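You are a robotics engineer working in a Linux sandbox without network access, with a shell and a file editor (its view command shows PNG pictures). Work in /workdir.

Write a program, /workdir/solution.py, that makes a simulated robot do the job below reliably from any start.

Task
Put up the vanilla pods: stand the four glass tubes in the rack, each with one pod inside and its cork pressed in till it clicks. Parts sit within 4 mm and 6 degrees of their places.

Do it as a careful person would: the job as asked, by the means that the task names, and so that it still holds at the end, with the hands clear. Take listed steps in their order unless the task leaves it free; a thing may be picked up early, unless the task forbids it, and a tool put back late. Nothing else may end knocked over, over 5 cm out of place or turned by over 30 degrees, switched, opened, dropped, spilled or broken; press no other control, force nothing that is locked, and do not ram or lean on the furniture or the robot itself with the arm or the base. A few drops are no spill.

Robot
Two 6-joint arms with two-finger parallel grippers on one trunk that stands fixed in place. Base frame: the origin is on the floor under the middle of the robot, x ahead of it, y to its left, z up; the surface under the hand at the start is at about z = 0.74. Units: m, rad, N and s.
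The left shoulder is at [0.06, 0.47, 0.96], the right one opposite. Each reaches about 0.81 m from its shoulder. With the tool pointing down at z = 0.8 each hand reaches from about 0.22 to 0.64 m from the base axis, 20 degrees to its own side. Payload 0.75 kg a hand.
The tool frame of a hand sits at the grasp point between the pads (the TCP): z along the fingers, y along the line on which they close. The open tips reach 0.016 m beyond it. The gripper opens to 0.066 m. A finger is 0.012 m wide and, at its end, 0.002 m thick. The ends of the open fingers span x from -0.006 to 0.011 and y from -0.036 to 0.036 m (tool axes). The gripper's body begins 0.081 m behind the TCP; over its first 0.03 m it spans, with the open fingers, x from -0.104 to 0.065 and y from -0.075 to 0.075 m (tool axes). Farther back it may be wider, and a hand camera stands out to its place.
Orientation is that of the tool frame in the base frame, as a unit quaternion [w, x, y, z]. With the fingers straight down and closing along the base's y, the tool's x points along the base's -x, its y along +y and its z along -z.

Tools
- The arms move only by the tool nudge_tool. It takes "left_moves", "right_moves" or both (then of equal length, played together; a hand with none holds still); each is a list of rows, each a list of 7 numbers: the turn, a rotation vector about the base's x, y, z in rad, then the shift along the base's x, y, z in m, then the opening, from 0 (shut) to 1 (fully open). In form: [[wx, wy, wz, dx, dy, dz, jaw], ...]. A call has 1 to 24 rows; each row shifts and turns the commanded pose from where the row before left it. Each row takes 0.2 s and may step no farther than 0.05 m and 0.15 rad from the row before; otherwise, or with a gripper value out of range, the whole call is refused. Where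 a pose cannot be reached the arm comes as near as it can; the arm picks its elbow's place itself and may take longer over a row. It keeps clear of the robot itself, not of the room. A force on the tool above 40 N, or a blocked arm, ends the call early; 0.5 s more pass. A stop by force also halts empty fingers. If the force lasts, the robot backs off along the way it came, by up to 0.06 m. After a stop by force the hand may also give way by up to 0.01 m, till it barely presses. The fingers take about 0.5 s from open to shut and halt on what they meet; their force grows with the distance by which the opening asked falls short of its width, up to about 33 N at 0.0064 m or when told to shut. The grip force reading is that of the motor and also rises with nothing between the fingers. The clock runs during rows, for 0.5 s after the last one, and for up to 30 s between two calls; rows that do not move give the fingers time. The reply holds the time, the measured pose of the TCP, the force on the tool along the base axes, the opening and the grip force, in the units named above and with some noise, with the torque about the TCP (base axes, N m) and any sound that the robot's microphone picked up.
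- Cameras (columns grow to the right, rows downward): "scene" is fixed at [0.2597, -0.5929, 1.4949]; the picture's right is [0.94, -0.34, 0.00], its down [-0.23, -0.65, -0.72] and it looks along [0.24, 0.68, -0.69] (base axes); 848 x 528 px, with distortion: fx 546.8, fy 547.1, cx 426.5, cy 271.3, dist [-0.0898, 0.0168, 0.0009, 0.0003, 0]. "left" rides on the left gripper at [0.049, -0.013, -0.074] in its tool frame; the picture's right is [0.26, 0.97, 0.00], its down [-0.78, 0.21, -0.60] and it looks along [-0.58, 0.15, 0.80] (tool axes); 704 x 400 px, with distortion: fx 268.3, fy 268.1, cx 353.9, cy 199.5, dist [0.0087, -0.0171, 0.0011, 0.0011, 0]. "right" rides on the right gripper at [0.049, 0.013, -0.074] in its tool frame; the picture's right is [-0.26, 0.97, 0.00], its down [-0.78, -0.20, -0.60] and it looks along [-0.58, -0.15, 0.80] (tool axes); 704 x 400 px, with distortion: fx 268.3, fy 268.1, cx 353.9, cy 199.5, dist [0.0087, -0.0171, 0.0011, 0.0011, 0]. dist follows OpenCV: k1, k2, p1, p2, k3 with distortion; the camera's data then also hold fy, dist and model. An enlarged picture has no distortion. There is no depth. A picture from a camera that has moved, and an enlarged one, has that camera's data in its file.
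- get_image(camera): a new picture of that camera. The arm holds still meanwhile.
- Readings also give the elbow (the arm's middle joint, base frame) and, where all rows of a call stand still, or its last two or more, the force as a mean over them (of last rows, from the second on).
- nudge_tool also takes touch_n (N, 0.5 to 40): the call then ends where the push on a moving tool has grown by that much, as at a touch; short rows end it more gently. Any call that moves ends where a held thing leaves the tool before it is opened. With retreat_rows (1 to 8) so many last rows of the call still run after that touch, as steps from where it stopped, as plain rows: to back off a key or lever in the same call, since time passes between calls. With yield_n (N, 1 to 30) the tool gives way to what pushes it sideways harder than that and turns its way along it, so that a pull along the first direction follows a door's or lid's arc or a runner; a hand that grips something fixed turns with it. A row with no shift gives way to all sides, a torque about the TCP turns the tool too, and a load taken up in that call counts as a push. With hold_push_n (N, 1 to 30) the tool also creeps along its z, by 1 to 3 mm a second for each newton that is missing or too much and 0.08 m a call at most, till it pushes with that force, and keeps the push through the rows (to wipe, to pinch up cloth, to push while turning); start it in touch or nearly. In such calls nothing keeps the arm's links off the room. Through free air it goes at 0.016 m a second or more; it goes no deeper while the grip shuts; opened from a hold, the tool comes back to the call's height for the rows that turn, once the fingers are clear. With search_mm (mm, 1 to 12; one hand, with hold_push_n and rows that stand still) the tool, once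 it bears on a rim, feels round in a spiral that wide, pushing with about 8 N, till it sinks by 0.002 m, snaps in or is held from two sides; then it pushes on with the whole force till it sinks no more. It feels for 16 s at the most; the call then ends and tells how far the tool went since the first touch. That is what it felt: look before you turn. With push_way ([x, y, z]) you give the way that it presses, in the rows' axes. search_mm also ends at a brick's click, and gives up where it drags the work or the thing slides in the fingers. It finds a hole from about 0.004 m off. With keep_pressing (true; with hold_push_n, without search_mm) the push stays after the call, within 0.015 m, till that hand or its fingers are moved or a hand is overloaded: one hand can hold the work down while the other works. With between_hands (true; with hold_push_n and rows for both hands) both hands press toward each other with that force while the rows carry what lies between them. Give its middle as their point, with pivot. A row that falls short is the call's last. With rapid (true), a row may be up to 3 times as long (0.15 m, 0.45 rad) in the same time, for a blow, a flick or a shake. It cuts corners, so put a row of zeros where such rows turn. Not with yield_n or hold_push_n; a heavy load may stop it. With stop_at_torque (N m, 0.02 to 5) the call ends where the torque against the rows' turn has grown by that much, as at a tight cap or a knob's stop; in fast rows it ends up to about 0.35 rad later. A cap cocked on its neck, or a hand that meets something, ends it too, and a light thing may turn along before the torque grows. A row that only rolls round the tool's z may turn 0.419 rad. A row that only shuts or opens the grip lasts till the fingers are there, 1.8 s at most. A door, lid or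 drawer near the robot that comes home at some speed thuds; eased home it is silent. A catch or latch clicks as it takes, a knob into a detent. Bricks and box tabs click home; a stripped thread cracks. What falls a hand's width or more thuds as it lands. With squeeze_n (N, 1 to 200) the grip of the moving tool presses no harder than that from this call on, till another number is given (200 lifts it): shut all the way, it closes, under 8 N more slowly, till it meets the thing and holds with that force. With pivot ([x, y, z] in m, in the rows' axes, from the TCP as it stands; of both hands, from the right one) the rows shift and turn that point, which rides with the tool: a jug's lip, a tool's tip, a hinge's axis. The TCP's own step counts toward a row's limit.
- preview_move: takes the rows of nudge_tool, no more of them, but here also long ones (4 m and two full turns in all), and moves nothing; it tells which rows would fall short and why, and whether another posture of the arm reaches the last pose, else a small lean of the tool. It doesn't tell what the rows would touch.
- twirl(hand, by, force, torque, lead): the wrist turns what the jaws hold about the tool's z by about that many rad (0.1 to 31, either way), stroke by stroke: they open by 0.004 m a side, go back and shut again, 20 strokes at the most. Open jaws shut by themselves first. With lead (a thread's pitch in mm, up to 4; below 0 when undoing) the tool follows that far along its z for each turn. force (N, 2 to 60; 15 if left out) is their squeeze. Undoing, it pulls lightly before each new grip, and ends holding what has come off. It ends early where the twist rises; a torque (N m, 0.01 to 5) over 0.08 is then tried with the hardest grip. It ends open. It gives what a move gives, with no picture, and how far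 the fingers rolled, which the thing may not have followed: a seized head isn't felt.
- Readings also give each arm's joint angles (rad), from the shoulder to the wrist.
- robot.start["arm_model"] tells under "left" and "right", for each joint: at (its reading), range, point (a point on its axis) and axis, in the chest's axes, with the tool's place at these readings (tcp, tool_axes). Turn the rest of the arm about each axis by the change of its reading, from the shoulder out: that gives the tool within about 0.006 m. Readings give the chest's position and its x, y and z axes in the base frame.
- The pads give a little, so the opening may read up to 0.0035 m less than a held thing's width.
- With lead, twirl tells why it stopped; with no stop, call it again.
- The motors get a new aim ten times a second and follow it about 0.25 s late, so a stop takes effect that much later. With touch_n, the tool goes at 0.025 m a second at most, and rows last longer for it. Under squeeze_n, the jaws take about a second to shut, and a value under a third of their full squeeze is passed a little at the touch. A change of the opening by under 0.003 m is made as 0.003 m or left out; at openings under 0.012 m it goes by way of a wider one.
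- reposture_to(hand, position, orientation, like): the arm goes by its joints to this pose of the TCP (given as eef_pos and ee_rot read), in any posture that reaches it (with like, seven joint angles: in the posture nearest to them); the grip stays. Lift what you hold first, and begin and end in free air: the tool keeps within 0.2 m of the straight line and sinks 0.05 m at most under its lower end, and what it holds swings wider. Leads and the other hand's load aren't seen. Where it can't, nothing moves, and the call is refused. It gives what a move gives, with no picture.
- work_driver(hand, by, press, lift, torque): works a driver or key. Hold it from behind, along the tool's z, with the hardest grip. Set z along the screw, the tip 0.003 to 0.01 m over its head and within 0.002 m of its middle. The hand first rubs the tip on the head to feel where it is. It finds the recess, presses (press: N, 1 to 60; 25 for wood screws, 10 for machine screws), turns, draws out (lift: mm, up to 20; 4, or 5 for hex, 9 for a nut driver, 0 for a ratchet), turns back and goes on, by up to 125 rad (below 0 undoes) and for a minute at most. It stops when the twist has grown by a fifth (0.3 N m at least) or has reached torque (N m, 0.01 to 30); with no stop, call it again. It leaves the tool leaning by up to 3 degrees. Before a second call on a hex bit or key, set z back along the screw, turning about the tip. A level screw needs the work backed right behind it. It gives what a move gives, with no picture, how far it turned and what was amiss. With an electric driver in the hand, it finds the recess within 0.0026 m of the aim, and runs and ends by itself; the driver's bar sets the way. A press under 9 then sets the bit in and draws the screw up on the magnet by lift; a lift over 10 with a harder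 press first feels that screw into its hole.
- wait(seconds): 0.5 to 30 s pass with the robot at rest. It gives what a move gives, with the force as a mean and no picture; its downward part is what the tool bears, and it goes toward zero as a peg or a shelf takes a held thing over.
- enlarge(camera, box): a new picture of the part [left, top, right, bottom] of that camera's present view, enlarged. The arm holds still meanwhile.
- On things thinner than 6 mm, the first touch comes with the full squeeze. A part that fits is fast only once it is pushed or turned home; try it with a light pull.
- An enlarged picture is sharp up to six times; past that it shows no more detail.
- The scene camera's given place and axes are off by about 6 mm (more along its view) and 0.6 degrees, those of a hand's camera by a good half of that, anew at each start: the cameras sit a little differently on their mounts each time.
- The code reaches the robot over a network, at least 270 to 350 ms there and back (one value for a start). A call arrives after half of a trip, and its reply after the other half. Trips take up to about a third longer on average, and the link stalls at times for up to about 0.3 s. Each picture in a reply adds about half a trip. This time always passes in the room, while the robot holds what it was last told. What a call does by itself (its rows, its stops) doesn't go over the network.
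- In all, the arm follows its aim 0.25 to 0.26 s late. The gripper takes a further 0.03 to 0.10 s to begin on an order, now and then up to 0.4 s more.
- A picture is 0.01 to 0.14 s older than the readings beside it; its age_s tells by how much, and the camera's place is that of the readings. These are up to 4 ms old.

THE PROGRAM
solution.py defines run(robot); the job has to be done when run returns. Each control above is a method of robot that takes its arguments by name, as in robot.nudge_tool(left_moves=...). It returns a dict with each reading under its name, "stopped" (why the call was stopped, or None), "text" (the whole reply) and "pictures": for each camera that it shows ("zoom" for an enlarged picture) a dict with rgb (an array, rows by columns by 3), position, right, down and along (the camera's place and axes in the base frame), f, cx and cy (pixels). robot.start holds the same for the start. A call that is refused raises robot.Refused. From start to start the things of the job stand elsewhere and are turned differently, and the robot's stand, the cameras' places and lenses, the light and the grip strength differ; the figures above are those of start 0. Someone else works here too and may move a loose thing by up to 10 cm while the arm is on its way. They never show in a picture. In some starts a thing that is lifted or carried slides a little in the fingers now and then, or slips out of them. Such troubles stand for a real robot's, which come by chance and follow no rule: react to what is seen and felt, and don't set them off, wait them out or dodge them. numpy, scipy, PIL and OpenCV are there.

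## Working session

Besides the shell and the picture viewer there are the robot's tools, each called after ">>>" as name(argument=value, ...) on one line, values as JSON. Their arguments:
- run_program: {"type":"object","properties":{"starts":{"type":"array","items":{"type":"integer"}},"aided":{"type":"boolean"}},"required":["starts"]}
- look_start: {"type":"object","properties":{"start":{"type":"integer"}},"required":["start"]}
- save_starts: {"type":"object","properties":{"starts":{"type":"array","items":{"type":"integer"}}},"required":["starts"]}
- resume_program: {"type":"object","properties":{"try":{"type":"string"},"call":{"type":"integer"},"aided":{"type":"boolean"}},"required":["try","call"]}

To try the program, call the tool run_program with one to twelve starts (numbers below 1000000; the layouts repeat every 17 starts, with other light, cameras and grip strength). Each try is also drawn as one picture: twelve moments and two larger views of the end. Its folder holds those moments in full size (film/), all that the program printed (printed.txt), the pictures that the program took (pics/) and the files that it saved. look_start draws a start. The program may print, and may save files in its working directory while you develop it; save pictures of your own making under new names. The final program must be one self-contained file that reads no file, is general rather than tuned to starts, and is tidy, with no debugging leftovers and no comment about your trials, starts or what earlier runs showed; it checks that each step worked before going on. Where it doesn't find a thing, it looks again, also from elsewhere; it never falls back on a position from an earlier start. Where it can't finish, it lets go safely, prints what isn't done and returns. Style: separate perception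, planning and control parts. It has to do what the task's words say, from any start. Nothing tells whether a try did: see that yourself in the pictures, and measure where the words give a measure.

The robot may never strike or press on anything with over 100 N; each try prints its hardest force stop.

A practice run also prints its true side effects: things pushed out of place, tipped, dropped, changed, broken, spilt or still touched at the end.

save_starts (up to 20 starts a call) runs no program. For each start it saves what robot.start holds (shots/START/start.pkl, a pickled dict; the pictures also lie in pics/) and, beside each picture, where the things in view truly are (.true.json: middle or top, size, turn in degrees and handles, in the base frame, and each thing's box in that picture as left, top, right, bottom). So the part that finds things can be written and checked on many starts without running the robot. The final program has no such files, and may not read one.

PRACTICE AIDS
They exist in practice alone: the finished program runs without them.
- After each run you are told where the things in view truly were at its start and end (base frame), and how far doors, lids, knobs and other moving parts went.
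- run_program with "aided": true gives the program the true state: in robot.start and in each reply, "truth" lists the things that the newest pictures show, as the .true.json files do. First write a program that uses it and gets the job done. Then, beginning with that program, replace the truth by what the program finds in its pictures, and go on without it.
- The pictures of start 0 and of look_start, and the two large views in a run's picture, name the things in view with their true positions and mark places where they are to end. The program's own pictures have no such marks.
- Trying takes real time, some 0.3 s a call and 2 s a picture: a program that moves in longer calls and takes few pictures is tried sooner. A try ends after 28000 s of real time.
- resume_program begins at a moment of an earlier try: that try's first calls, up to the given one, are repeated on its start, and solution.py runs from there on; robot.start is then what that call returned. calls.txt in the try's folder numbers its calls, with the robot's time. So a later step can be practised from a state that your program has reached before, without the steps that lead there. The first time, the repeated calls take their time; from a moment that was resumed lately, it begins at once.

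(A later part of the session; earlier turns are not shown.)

```bash
cd /workdir; cat src/e_job.py
```

```text
# =============================================================================
# The job
# =============================================================================

STAGES = (*KINDS, "click")
GRIP_WIDTH = {"tube": (0.019, 0.027), "pod": (0.002, 0.011), "cork": (0.022, 0.031)}
PARALLAX = 0.35  # the least at which views tell a place well
PATIENCE = 6  # setbacks after which a task is given up


class Job:
    """Works through the tasks (stage, hole) and looks at everything anew after each stage and each setback."""

    def __init__(self, robot):
        self.rig, self.world = Rig(robot), World()
        self.hands = list(self.rig.hands.values())
        self.rests = {hand: plan_rest(hand.arm, self.rig.camera_pose("scene")[:3, 3]) for hand in self.hands}
        self.random = np.random.default_rng(0)
        self.setbacks = collections.Counter()
        self.surveyed_at = None  # the stage that was due at the last survey
        self.drags_left = 8
        self.tries_left = 0      # to put the held part in as it is gripped

    # ------------------------------------------------------------------ looking

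    def park(self, hands, solids):
        for hand in hands:
            hand.jaw = 0.0
            self.rig.travel(hand, self.rests[hand], solids)

    def calibrate(self):
        """Find the boards and the rack, and learn from them where the hands and cameras truly are."""
        for carrier in [self.rig.scene] + [hand.arm for hand in self.hands]:
            carrier.errors[:] = 0
        solids = ROOM + [block(np.eye(4), (0.3, -1, 0), (1, 1, 0.82))]
        self.park(self.hands[::-1], solids)
        views = [self.rig.look("scene", area) for area in [None] + SURVEY_AREAS[:3]]
        for hand in self.hands:
            for posture in np.radians(CALIBRATION_POSTURES[hand.name]):
                self.rig.travel(hand, posture, solids)
                views.append(self.rig.look(hand.name))
            self.park([hand], solids)
        fixtures = find_fixtures(views)
        if len(fixtures) < len(FIXTURE_RANGE):
            raise Setback("the rack or a board is not in sight")
        if not calibrate(views, fixtures):
            raise Setback("the pictures do not agree with each other")
        balance_colours(views, fixtures)
        self.world.fixtures = fixtures

    def viewpoints(self, hand, points, steepness, busy=()):
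        """Postures from which a hand sees the points, clear of the other arm and of the busy solids."""
        solids = world_solids(self.world) + self.rig.solids_of(self.rig.other(hand)) + list(busy)
        return plan_views(hand.arm, hand.q, points, solids, steepness, self.random)

    def look_from(self, hand, postures, area, usable=None):
        """Views of an area from the postures in turn, until two usable ones are from different sides."""
        hand.jaw, views = 0.0, []
        for posture in postures:
            if parallax(views, area) < PARALLAX:
                with contextlib.suppress(NoPath):
                    self.rig.travel(hand, posture, world_solids(self.world))
                    views += filter(usable, self.rig.look_with([hand.name], area))
        return views

    def look_round(self, hand, points, steepness, area):
        """Views of an area from different sides, aimed at the points, by a hand that is parked afterwards."""
        views = self.look_from(hand, self.viewpoints(hand, points, steepness), area)
        self.park([hand], world_solids(self.world))
        return views

    def survey(self):
        """With the arms out of the way, find everything anew."""
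        world, free_hand = self.world, next(hand for hand in self.hands if not hand.held)
        self.park(self.hands, world_solids(world))
        whole = [self.rig.look("scene")]
        world.fixtures = {name: follow_fixture(whole, name, place) for name, place in world.fixtures.items()}
        area = rack_outline(world.fixtures["rack"], MOUTH + 0.02)
        views = self.rig.look_with(["scene"], area)
        rack = refit_rack(views, world.fixtures["rack"])
        if rack is None:
            others = self.look_round(free_hand, area, 1.0, WORK_AREA)
            rack = refit_rack(others, follow_fixture(others, "rack", world.fixtures["rack"])) if others else None
        if rack is None:
            raise Setback("the rack is not in sight")
        world.fixtures["rack"] = rack
        views += [view for each in SURVEY_AREAS for view in self.rig.look_with(["scene"], each)]
        if any(world.filled):
            points = np.vstack([world.column(hole, RACK_TOP + np.array([0.02, 0.07, 0.12])) for hole in range(len(HOLES))])
            views += self.look_round(free_hand, points, 0.6, area)
        update_world(world, views, [hand.held.kind for hand in self.hands if hand.held])
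        self.surveyed_at = self.next_task()[0]

    def search(self, kind):
        """Look for loose parts of a kind with the hands' cameras, area by area, until one is clearly seen."""
        world = self.world
        places = [part.pose[:3, 3] for part in world.loose if part.kind == kind] or [world.seat(kind, 0)[:3, 3]]
        for area in sorted(SURVEY_AREAS, key=lambda area: np.linalg.norm(area.mean(0) - places, axis=1).min()):
            hand = self.rig.hands["left" if area[:, 1].mean() > 0 else "right"]
            views = self.rig.look_with(["scene"], area) + self.look_round(hand, area, 1.0, area)
            guesses = [part for part in world.loose if part.kind == kind and within(part.pose[:3, 3], area)]
            found = find_loose(mask_views(views, world), kind, world.fixtures, area, [part.pose for part in guesses])
            eye = views[0].pose[:3, 3]
            found = weigh_doubts([part for part in found if part.score > CLEAR_FIT], world, eye)
            world.loose = found + [part for part in world.loose if part not in guesses
                                   and not any(part.kind == kind and overlap(part, each, eye) for each in found)]
            if found and found[0].score > CLEAR_FIT:
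                return

    # ------------------------------------------------------------------ taking hold

    def make_room(self, hand, tool):
        """Park the other arm if it is near to where this one is to go."""
        other = self.rig.other(hand)
        if clearance(hand.arm, hand.arm.solve(tool), 0.04, self.rig.solids_of(other)) < 0.06:
            self.park([other], world_solids(self.world))

    @staticmethod
    def take_hold(hand, pick, squeeze, widths):
        """Bring the open fingers round a thing and shut them on it."""
        hand.slide(poised(pick, 0.028))
        hand.settle(poised(pick, 0.028), tolerance=0.0015)
        hand.slide(pick, 0.008, strain=0)
        if distance(hand.pose, pick) < 0.011:
            hand.settle(pick)
        if distance(hand.pose, pick) > 0.004:
            raise Setback("the fingers met something on their way")
        hand.grip(0, squeeze)
        if not widths[0] < hand.opening < widths[1]:
            raise Setback("the fingers did not get hold")

    def draw_rack(self):
        """Draw the rack toward where both hands reach over it. Returns whether there was a way."""
        plan = plan_drag([hand.arm for hand in self.hands], self.world) if self.drags_left else None
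        if plan is None:
            return False
        self.drags_left -= 1
        arm, places, tools = plan
        hand = self.rig.hands[arm.name]
        hand.jaw = 1.0
        self.rig.travel(hand, arm.solve(poised(tools[0])), world_solids(self.world))
        seen = refit_rack(self.rig.look_with(["scene", hand.name], rack_outline(places[0])), places[0])
        if seen is None or np.abs((seen - places[0]) * [1, 1, 0.1]).max() > 0.006:
            raise Setback("the rack is not where it was seen")
        with hand.way_back(hand.pose, FULL_OPENING):
            self.take_hold(hand, flat_pose(*seen) @ inverse(flat_pose(*places[0])) @ tools[0], 33, (0.05, 0.064))
        try:
            hand.haul(lifted(tools[1:], 0.002))
        finally:
            self.world.fixtures["rack"] = places[np.argmin([distance(hand.pose, tool) for tool in tools])]
            hand.relax()
            hand.grip(FULL_OPENING)
            hand.slide(poised(hand.pose), strain=0)
        return True

    def choose(self, kind, hole):
        """The hand, the part and the pick pose to go on with."""
        if self.setbacks[kind, hole] >= 2 or not any(part.kind == kind for part in self.world.loose):
            self.park(self.hands, world_solids(self.world))
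            self.search(kind)
        parts = [part for part in self.world.loose if part.kind == kind]
        plan = plan_pick([hand.arm for hand in self.hands], self.world, parts, hole)
        if plan is None:
            self.world.doubted += parts
            raise Setback(f"no {kind} is within reach" if parts else f"no loose {kind} is in sight")
        arm, part, pick = plan
        return self.rig.hands[arm.name], part, pick

    def approach(self, hand, part, pick, hole):
        """Go near to a loose part and look at it. Returns the pick pose for where it truly lies."""
        hand.jaw = HANDLING[part.kind].opening / FULL_OPENING
        for _ in range(4):
            self.make_room(hand, pick)
            self.rig.travel(hand, hand.arm.solve(poised(pick)), world_solids(self.world))
            views = self.rig.look_with(["scene", hand.name], surround(part, 0.03))
            seen = refit_loose(mask_views(views, self.world), part, self.world.fixtures)
            if seen is None:
                self.world.doubted.append(part)
                raise Setback(f"the {part.kind} is not where it was seen")
            moved, motion = end_distance(part, seen.pose), least_motion(part.pose, seen.pose)
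            part.pose, part.score = seen.pose, seen.score
            others = world_solids(self.world, [part])
            if moved < 0.004 and np.isfinite(pick_cost(hand.arm, (motion @ pick)[None], part.kind, others)[0]):
                return motion @ pick
            plan = plan_pick([hand.arm], self.world, [part], hole)
            if plan is None:
                raise Setback(f"the {part.kind} is not within reach")
            pick = plan[2]
            if distance(hand.pose, poised(pick)) < 0.01 and np.linalg.norm(turn_between(hand.pose, pick)) < 0.2:
                return pick
        raise Setback(f"the {part.kind} is seen in a new place each time")

    def fetch(self, kind, hole):
        """Take a loose part and lift it."""
        hand, part, pick = self.choose(kind, hole)
        handling = HANDLING[kind]
        try:
            pick = self.approach(hand, part, pick, hole)
            with hand.way_back(poised(pick), handling.opening):
                self.take_hold(hand, pick, handling.squeeze, GRIP_WIDTH[kind])
        except Setback:
            self.world.misses.append(pick)
            raise
        hand.held, self.tries_left = Part(kind, inverse(pick) @ part.pose), 4
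        self.world.loose.remove(part)
        with hand.way_back(lifted(pick, STANDOFF)):
            hand.slide(lifted(pick, STANDOFF))
        self.check_hold(hand)

    @staticmethod
    def still_holds(hand):
        if hand.held and hand.opening < GRIP_WIDTH[hand.held.kind][0] / 2:
            hand.held = None
        return hand.held is not None

    def check_hold(self, hand):
        if not self.still_holds(hand):
            raise Setback("the part slipped out of the fingers")

    @staticmethod
    def let_go(hand, retreat):
        """Open the fingers and take them away, by a function of the pose and the distance."""
        opening, near, away = 2 * RADIUS[hand.held.kind] + 0.012, retreat(hand.pose, 0.025), retreat(hand.pose, STANDOFF)
        hand.held = None
        with hand.way_back(away, opening):
            hand.grip(opening)
            hand.slide(near, 0.008)
            hand.slide(away)

    def lay_down(self, hand, hole):
        """Lay the held part on the free table."""
        kind = hand.held.kind
        tools, cost = plan_laying(hand.arm, self.world, kind, inverse(hand.held.pose)[None], hole)
        if not np.isfinite(cost[0]):
            raise Setback(f"there is no place to lay the {kind} down")
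        self.make_room(hand, tools[0])
        self.rig.travel(hand, hand.arm.solve(lifted(tools[0], STANDOFF)), world_solids(self.world))
        self.check_hold(hand)
        with hand.way_back(hand.pose):
            hand.slide(lifted(tools[0], 0.008))
            hand.settle(lifted(tools[0], 0.008))
            hand.slide(tools[0], 0.004, strain=0)
        self.world.loose.append(Part(kind, hand.pose @ hand.held.pose))
        self.let_go(hand, poised)

    def set_down(self, hand):
        """Lower the held part to just above what is under it, and let go."""
        tools = lifted(hand.pose, -np.arange(0, 0.3, 0.003))
        postures = hand.arm.solve(tools)
        room = clearance(hand.arm, postures, hand.opening, world_solids(self.world), hand.held)
        free = np.logical_and.accumulate((joint_margin(postures) > 0) & (room > 0.002))
        hand.slide(tools[max(0, free.sum() - 1)], 0.008, strain=0)
        self.let_go(hand, poised)

    # ------------------------------------------------------------------ putting in place

    def plan_place(self, hand, hole):
        """Tool pose at which the held part is let go in its place, or None."""
        held = hand.held
        tools, cost = best_places(hand.arm, self.world, held.kind, hole, held.pose[None], world_solids(self.world))
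        return tools[0] if np.isfinite(cost[0]) else None

    def sight_held(self, hand, hole, place):
        """Hold the part above its place and measure it against that place from several sides."""
        world, held, watcher = self.world, hand.held, self.rig.other(hand)
        hover, entry = lifted(place, rise(held, HOVER)), HANDLING[held.kind].entry - LENGTH[held.kind] / 2
        points = world.column(hole, np.r_[entry - 0.03 * (held.kind != "tube"), entry + 0.004,
                                          entry + HOVER + np.linspace(0, 0.8, 4) * LENGTH[held.kind]])
        busy = [solid for tool in (hover, place, withdrawn(place))
                for solid in arm_solids(hand.arm, hand.arm.solve(tool), 0.04)]
        postures = self.viewpoints(watcher, points, 0.4, busy)
        watcher.jaw = 0.0
        self.rig.travel(watcher, next(iter(postures), self.rests[watcher]), world_solids(world))
        self.rig.travel(hand, hand.arm.solve(hover), world_solids(world))
        hand.settle(hover, foot(held))
        self.check_hold(hand)
        target = Part("tube", world.seat("tube", hole))
        area = np.vstack([surround(Part(held.kind, hover @ held.pose), 0.025), surround(target, 0.03)])
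        usable = functools.partial(register, world=world, kind=held.kind, hole=hole)
        views = self.look_from(watcher, postures, area, usable)
        views += filter(usable, self.rig.look_with(["scene"], area))
        if parallax(views, area) < PARALLAX:
            raise Setback("the place is not seen where it was")
        seen = refit_held(views, held, hand.pose)
        if seen is None:
            raise Setback(f"the {held.kind} is not seen in the fingers")
        hand.held = seen

    def aim(self, hand, hole):
        """Bring the held part right above its hole. Returns the tool pose that puts it in."""
        for _ in range(3):
            place = self.plan_place(hand, hole)
            if place is None:
                raise Setback(f"the {hand.held.kind} cannot be put in as it is held")
            self.sight_held(hand, hole, place)
            held = hand.held
            seen, goal = Part(held.kind, hand.pose @ held.pose), shift(self.world.column(hole, [HANDLING[held.kind].entry + HOVER])[0])
            place = lifted(least_motion(seen.pose, goal) @ hand.pose, -rise(held, HOVER))
            if end_distance(seen, goal) < 0.009 and np.isfinite(place_cost(hand.arm, place[None], held, world_solids(self.world))[0]):
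                return place
        raise Setback(f"the {hand.held.kind} does not come to rest above its hole")

    def lower(self, hand, place):
        """Bring the held part down into its hole. Returns whether it has entered; if not, it is lifted again."""
        held = hand.held
        hover, near, inside = (lifted(place, max(0.0, rise(held, gap))) for gap in (HOVER, 0.005, -0.014))
        with hand.way_back(hover):
            hand.slide(near, 0.006)
            hand.settle(near, foot(held), 0.0007)
            hand.slide(inside, 0.004, strain=0)
            if hand.pose[2, 3] > inside[2, 3] + 0.006:
                hand.slide(hover, strain=0)
                return False
            if distance(inside, place) > 0.002:
                hand.slide(place, 0.008, strain=0)
        return True

    def put_in(self, hand, hole):
        """One try at putting the held part in its place."""
        kind, snaps = hand.held.kind, self.rig.snaps
        self.tries_left -= 1
        if not self.lower(hand, self.aim(hand, hole)):
            return
        self.let_go(hand, withdrawn)
        self.world.filled[hole] |= {kind, "click"} if kind == "cork" and self.rig.snaps > snaps else {kind}
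        area = surround(Part("tube", self.world.seat("tube", hole)), 0.03)
        views = hide_behind_rack(self.rig.look_with(["scene", self.rig.other(hand).name], area), self.world)
        if kind not in find_contents(views, self.world, hole):
            raise Setback(f"the {kind} is not seen in its place")

    def press(self, hole):
        """Press a cork home with the shut fingertips, harder and harder until it clicks."""
        plans = [plan_press(hand.arm, self.world, hole) for hand in self.hands]
        order = np.argsort([cost for cost, _ in plans])[:sum(np.isfinite(cost) for cost, _ in plans)]
        if not len(order):
            raise Setback("the cork is not within reach")
        best = order[self.setbacks["click", hole] % len(order)]
        hand, touch, seat = self.hands[best], plans[best][1], Part("cork", self.world.seat("cork", hole))
        hand.jaw = 0.0
        self.make_room(hand, touch)
        self.rig.travel(hand, hand.arm.solve(lifted(touch, STANDOFF)), world_solids(self.world))
        cork = fit_seated(self.rig.look_with(["scene", hand.name], surround(seat, 0.03)), "cork", seat.pose)
        if cork.score < FAINT_FIT:
            raise Setback("the cork is not seen in its place")
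        touch, snaps = cork.pose @ inverse(seat.pose) @ touch, self.rig.snaps
        try:
            hand.slide(lifted(touch, 0.008))
            hand.settle(lifted(touch, 0.008), FINGERTIP, 0.0015)
            hand.slide(touch, 0.004, strain=0)
            for force in range(8, 37, 4):
                if self.rig.snaps == snaps:
                    hand.follow([hand.arm.solve(touch)], strain=hand.strain_for(-force * UP, FINGERTIP))
        finally:
            if self.rig.snaps > snaps:
                self.world.filled[hole].add("click")
            hand.relax()
            hand.slide(lifted(touch, STANDOFF), strain=0)
        if self.rig.snaps == snaps:
            raise Setback("the cork did not click")

    # ------------------------------------------------------------------ the whole

    def open_tasks(self):
        """What is still to do, stage by stage and the farthest hole first."""
        holes = range(len(HOLES))
        if self.world.fixtures:
            holes = sorted(holes, key=lambda hole: -self.world.seat("tube", hole)[0, 3])
        return [(stage, hole) for stage in STAGES for hole in holes if stage not in self.world.filled[hole]]

    def next_task(self):
        """The first open task that can be done and is not given up, or (None, None)."""
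        return next(((stage, hole) for stage, hole in self.open_tasks() if self.setbacks[stage, hole] < PATIENCE
                     and self.world.filled[hole] == set(STAGES[:STAGES.index(stage)])), (None, None))

    def advance(self):
        """Take the next step. Returns whether there was one."""
        stage, hole = self.next_task()
        holder = next((hand for hand in self.hands if hand.held), None)
        slack = 2 if any(self.world.filled) and self.setbacks[stage, hole] < 3 else 1
        if holder:
            if holder.held.kind == stage and self.tries_left > 0 and self.plan_place(holder, hole) is not None:
                self.put_in(holder, hole)
            else:
                self.lay_down(holder, hole or 0)
                self.survey()
        elif stage != self.surveyed_at:
            self.survey()
        elif stage is None:
            return False
        elif rack_offset(self.world.fixtures["rack"]) > slack and self.draw_rack():
            self.survey()
        elif stage == "click":
            self.press(hole)
        else:
            self.fetch(stage, hole)
        return True

    def work(self):
        for _ in range(4 * PATIENCE):
            try:
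                for hand in self.hands:
                    self.still_holds(hand)
                if not self.world.fixtures:
                    self.calibrate()
                self.survey()
                while self.advance():
                    pass
                return
            except Setback as setback:
                print(f"Setback: {setback}.")
                self.setbacks[self.next_task()] += 1

    def wind_up(self):
        """Leave the hands empty and clear, and tell what is not done."""
        for hand in self.hands:
            with contextlib.suppress(Setback):
                if self.still_holds(hand):
                    self.lay_down(hand, 0)
            with contextlib.suppress(Setback):
                if self.still_holds(hand):
                    self.set_down(hand)
                self.park([hand], world_solids(self.world))
        for stage, hole in self.open_tasks():
            print(f"Not done: {stage} at hole {hole + 1}.")
        if not self.open_tasks():
            print("All four tubes stand in the rack, each with a pod inside and its cork clicked in.")


def run(robot):
    job = Job(robot)
    job.work()
    job.wind_up()
```

```bash
cd /workdir; cat src/a_model.py
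```

```text
"""Put up the vanilla pods: tubes into the rack, a pod into each tube, a cork on top.

The program has five parts: models (shapes and kinematics), perception (pictures
to poses), planning (poses to paths), control (paths to robot calls) and the job.
All poses are 4 x 4 matrices in one world frame, whose plane z = TABLE is the
table top. The z axis of a part points the way that is up once it is in place.
"""
import collections
import contextlib
import functools
import itertools
from dataclasses import dataclass, field

import cv2
import numpy as np
from scipy.spatial.transform import Rotation

# =============================================================================
# Models: dimensions, frames, kinematics
# =============================================================================

KINDS = ("tube", "pod", "cork")
TABLE = 0.74
BOARD_TOP = TABLE + 0.008
RACK_TOP = TABLE + 0.058
BOARD_HALF = {"tube board": (0.110, 0.125), "pod board": (0.125, 0.110)}
RACK_FOOT_HALF = (0.115, 0.045)
RACK_BLOCK_HALF = (0.107, 0.030)
HOLES = (np.arange(4) - 1.5) * 0.052
RINGS = np.column_stack([np.full(4, -0.09), HOLES, np.full(4, TABLE + 0.022)])  # tops of the corks' rings
HOLE_RADIUS = 0.0148
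HOLE_FLOOR = TABLE + 0.0175
LENGTH = {"tube": 0.165, "pod": 0.136, "cork": 0.026}
RADIUS = {"tube": 0.012, "pod": 0.004, "cork": 0.014}
LABEL = (0.0435, 0.0615)
PLUG_RADIUS = 0.009
CORK_TILTS = (0, 64, 90, 180)  # degrees at which a cork rests on a flat top
POD_BOW = 0.0035
POD_PROFILE = ((-0.068, -0.058, -0.045, 0.035, 0.045, 0.055, 0.068),    # heights
               (0.0013, 0.0029, 0.0033, 0.0033, 0.0023, 0.0016, 0.0013))  # radii
MOUTH = HOLE_FLOOR + LENGTH["tube"]
SEAT = {"tube": HOLE_FLOOR + LENGTH["tube"] / 2,
        "pod": HOLE_FLOOR + 0.002 + LENGTH["pod"] / 2,
        "cork": MOUTH + 0.0015}

SIDES = {"left": -1, "right": 1}
UPPER_ARM, FOREARM, HAND_LENGTH = np.hypot(0.3, 0.06), 0.3, 0.1995
ELBOW_BEND = np.arctan2(0.06, 0.3)
# Used joint ranges: they keep off the stops, the stretched elbow and the straight wrist.
JOINT_LOW = np.array([-1.9, -1.6, 0.48, -2.88, 0.30, -2.88])
JOINT_HIGH = np.array([1.9, 1.195, 2.90, 2.88, 2.05, 2.88])
FULL_OPENING = 0.066
PAD_X = 0.003
FINGERTIP = np.array([PAD_X, 0.0, 0.016])
UP = np.array([0.0, 0.0, 1.0])
SPINS = np.radians(np.arange(0, 360, 7.5))


def unit(v):
    return v / np.maximum(np.linalg.norm(v, axis=-1, keepdims=True), 1e-12)


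def turn(axis, angle):
    """Poses that turn by the angles about the coordinate axis 0, 1 or 2."""
    angle = np.asarray(angle, float)
    pose = np.tile(np.eye(4), angle.shape + (1, 1))
    i, j = (axis + 1) % 3, (axis + 2) % 3
    pose[..., i, i] = pose[..., j, j] = np.cos(angle)
    pose[..., j, i] = np.sin(angle)
    pose[..., i, j] = -np.sin(angle)
    return pose


def shift(vector):
    vector = np.asarray(vector, float)
    pose = np.tile(np.eye(4), vector.shape[:-1] + (1, 1))
    pose[..., :3, 3] = vector
    return pose


def twist(values):
    """Poses from rows of a shift and a rotation vector."""
    values = np.asarray(values, float)
    pose = shift(values[..., :3])
    pose[..., :3, :3] = Rotation.from_rotvec(values[..., 3:]).as_matrix()
    return pose


def flat_pose(x, y, yaw):
    return shift(np.stack(np.broadcast_arrays(x, y, 0.0), -1)) @ turn(2, yaw)


def axis_pose(origin, axis):
    """Poses with the given z axis and a level y axis."""
    axis = unit(np.asarray(axis, float))
    return (shift(origin) @ turn(2, np.arctan2(axis[..., 1], axis[..., 0]))
            @ turn(1, np.arccos(np.clip(axis[..., 2], -1, 1))))


def inverse(pose):
    return np.linalg.inv(pose)


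def carry(pose, points):
    """Points [n, 3] given in the poses [..., 4, 4], as [..., n, 3]."""
    return points @ np.swapaxes(pose[..., :3, :3], -1, -2) + pose[..., None, :3, 3]


def turn_between(a, b):
    """Rotation vector, in world axes, that takes pose a to pose b."""
    return Rotation.from_matrix(b[..., :3, :3] @ np.swapaxes(a[..., :3, :3], -1, -2)).as_rotvec()


def distance(a, b):
    return float(np.linalg.norm(a[:3, 3] - b[:3, 3]))


def least_motion(pose, goal):
    """The motion that gives a pose the origin and the z axis of a goal, with the least turn."""
    normal = np.cross(pose[:3, 2], goal[:3, 2])
    angle = np.arctan2(np.linalg.norm(normal), pose[:3, 2] @ goal[:3, 2])
    return twist(np.r_[goal[:3, 3], angle * unit(normal)]) @ shift(-pose[:3, 3])


def grid(*axes):
    """All combinations of the values, as one column per argument."""
    return [column.ravel() for column in np.meshgrid(*axes, indexing="ij")]


def box_points(xs, ys, zs):
    return np.stack(grid(xs, ys, zs), -1)


def spine(kind, count):
    """Points along a part's axis, from end to end."""
    return np.linspace(-0.5, 0.5, count)[:, None] * LENGTH[kind] * UP


def pod_bow(heights):
    """How far a pod's spine lies off its axis, along its y."""
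    return POD_BOW * (0.5 - (2 * heights / LENGTH["pod"]) ** 2)


def finger_slice(side, opening, z):
    """Corners of a finger's cross-section at the height z of the tool frame."""
    levels = [-0.078, -0.06, -0.05, -0.04, 0.016]
    low = np.interp(z, levels, [-0.028, -0.028, -0.028, -0.025, -0.002])
    high = np.interp(z, levels, [0.022, 0.025, 0.026, 0.022, 0.008])
    thick = np.interp(z, levels, [0.026, 0.027, 0.026, 0.023, 0.002])
    return box_points([low, (low + high) / 2, high], side * (opening / 2 + np.array([0, thick])), [z])


def hand_pieces(opening):
    """The hand as point sets in the tool frame: fingers, rail, both cameras, motor."""
    levels = [0.016, 0.008, 0.0, -0.01, -0.024, -0.04, -0.052, -0.078]
    fingers = [np.vstack([finger_slice(side, opening, z) for z in levels]) for side in (-1, 1)]
    return fingers + [
        box_points([-0.03, 0.0, 0.026], np.linspace(-0.078, 0.078, 9), [-0.078, -0.108]),
        box_points([0.035, 0.05, 0.066], [-0.024, 0.0, 0.024], [-0.076, -0.1]),
        box_points([-0.05, -0.075, -0.1, -0.122], [-0.024, 0.0, 0.024], [-0.096, -0.12, -0.145]),
        box_points([-0.032, 0.0, 0.03], [-0.025, 0.025], [-0.12, -0.15, -0.18])]


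class Arm:
    """Kinematics of one arm. Joint angles are as read; poses are corrected by `errors`."""

    ERROR_SPREAD = [0.01] * 3 + [0.04] * 3 + [0.004] * 3 + [0.003] * 3 + [0.006] * 3

    def __init__(self, name):
        self.name, self.side = name, SIDES[name]
        self.shoulder = np.array([0.06, -0.47 * self.side, 0.96])
        self.errors = np.zeros(15)  # joint offsets, shift of the base, twist of the camera
        self.mount = np.eye(4)      # nominal pose of the camera in the tool frame
        self.cast = np.zeros(3)     # of the camera's colours

    def links(self, q):
        """Nominal poses of the elbow, the wrist and the tool."""
        upper = shift(self.shoulder) @ turn(2, self.side * q[..., 0]) @ turn(1, q[..., 1] + ELBOW_BEND)
        elbow = upper @ shift(UPPER_ARM * UP) @ turn(1, q[..., 2] - ELBOW_BEND)
        wrist = elbow @ shift(FOREARM * UP) @ turn(2, self.side * q[..., 3])
        tool = wrist @ turn(1, q[..., 4]) @ turn(2, self.side * q[..., 5]) @ shift(HAND_LENGTH * UP)
        return elbow, wrist, tool

    def nominal(self, q):
        return self.links(q)[2]

    def tool(self, q):
        return shift(self.errors[6:9]) @ self.nominal(q + self.errors[:6])

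    def slopes(self, q, point):
        """Jacobian of a point of the tool frame: its shift and turn for each joint."""
        now, moved = self.tool(q), self.tool(q + 1e-5 * np.eye(6))
        return 1e5 * np.hstack([(carry(moved, point[None]) - carry(now, point[None]))[:, 0],
                                turn_between(now, moved)]).T

    def camera_in_tool(self):
        return self.mount @ twist(self.errors[9:])

    def corrected(self, reported, q):
        """True pose of the hand's camera, from the reported one."""
        return self.tool(q) @ inverse(self.nominal(q)) @ reported @ twist(self.errors[9:])

    def pieces(self, q, opening):
        """The arm as convex point sets in the world."""
        tool, bones = self.tool(q), self.bones(q)
        fingers = hand_pieces(opening)
        hand = [finger[6 * k:6 * k + 12] for finger in fingers[:2] for k in range(7)] + fingers[2:]
        joints = [a + share * (b - a) for a, b in zip(bones, bones[1:]) for share in (0, 0.33, 0.67)] + [bones[-1]]
        radii = (0.045, 0.05, 0.062, 0.07, 0.045, 0.045, 0.045)
        balls = [joint + radius * unit(box_points(*[(-1, 0, 1)] * 3)) for joint, radius in zip(joints, radii)]
        return [carry(tool, piece) for piece in hand] + [np.vstack(pair) for pair in zip(balls, balls[1:])]

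    def solve(self, pose):
        """Joint angles for tool poses; those out of reach come out beyond the joint ranges."""
        wrist = pose[..., :3, 3] - HAND_LENGTH * pose[..., :3, 2] - self.shoulder - self.errors[6:9]
        cosine = ((wrist ** 2).sum(-1) - UPPER_ARM ** 2 - FOREARM ** 2) / (2 * UPPER_ARM * FOREARM)
        bend = np.arccos(np.clip(cosine, -1, 1))
        yaw = np.arctan2(wrist[..., 1], wrist[..., 0])
        pitch = (np.arctan2(np.hypot(wrist[..., 0], wrist[..., 1]), wrist[..., 2])
                 - np.arctan2(FOREARM * np.sin(bend), UPPER_ARM + FOREARM * np.cos(bend)))
        rest = turn(1, -pitch - bend) @ turn(2, -yaw) @ pose
        return np.stack([self.side * yaw, pitch - ELBOW_BEND, bend + ELBOW_BEND,
                         self.side * np.arctan2(rest[..., 1, 2], rest[..., 0, 2]),
                         np.arccos(np.clip(rest[..., 2, 2], -1, 1)),
                         self.side * np.arctan2(rest[..., 2, 1], -rest[..., 2, 0])], -1) - self.errors[:6]

    def bones(self, q):
        """Shoulder, elbow and wrist points [..., 3, 3]."""
        elbow, wrist, _ = self.links(q + self.errors[:6])
        shoulder = np.broadcast_to(self.shoulder, elbow.shape[:-2] + (3,))
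        return np.stack([shoulder, elbow[..., :3, 3], wrist[..., :3, 3]], -2) + self.errors[6:9]


def joint_margin(q):
    return np.minimum(q - JOINT_LOW, JOINT_HIGH - q).min(-1)


@dataclass(eq=False)
class Part:
    """A tube, pod or cork. The pose is in the world, or in the tool frame while it is held."""
    kind: str
    pose: np.ndarray
    score: float = 0.0


def surround(part, margin):
    """Corners of a box round a part."""
    wide, long = RADIUS[part.kind] + margin, LENGTH[part.kind] / 2 + margin
    return carry(part.pose, box_points([-wide, wide], [-wide, wide], [-long, long]))


def foot(part):
    """The end of a part that enters first."""
    return carry(part.pose, spine(part.kind, 2))[0]


def within(points, area):
    """Whether points lie over an area, which is given by its corners."""
    return ((area.min(0) < points) & (points < area.max(0)))[..., :2].all(-1)


def end_distance(part, pose):
    """How far the ends of a part are from where they would be at another pose."""
    ends = spine(part.kind, 2)
    return float(np.linalg.norm(carry(part.pose, ends) - carry(pose, ends), axis=1).max())


@dataclass
class World:
    """What is known of the table."""
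    fixtures: dict = field(default_factory=dict)  # boards and rack: name -> (x, y, yaw)
    loose: list = field(default_factory=list)
    filled: list = field(default_factory=lambda: [set() for _ in HOLES])  # kinds in each hole, and "click"
    misses: list = field(default_factory=list)  # tool poses at which a part could not be taken
    doubted: list = field(default_factory=list)  # parts that were out of reach, or not there on a closer look

    def seat(self, kind, hole):
        """Pose of a part that is in place."""
        return flat_pose(*self.fixtures["rack"]) @ shift([HOLES[hole], 0, SEAT[kind]])

    def column(self, hole, heights):
        """Points above a hole."""
        return self.seat("tube", hole)[:3, 3] * [1, 1, 0] + np.outer(heights, UP)
```

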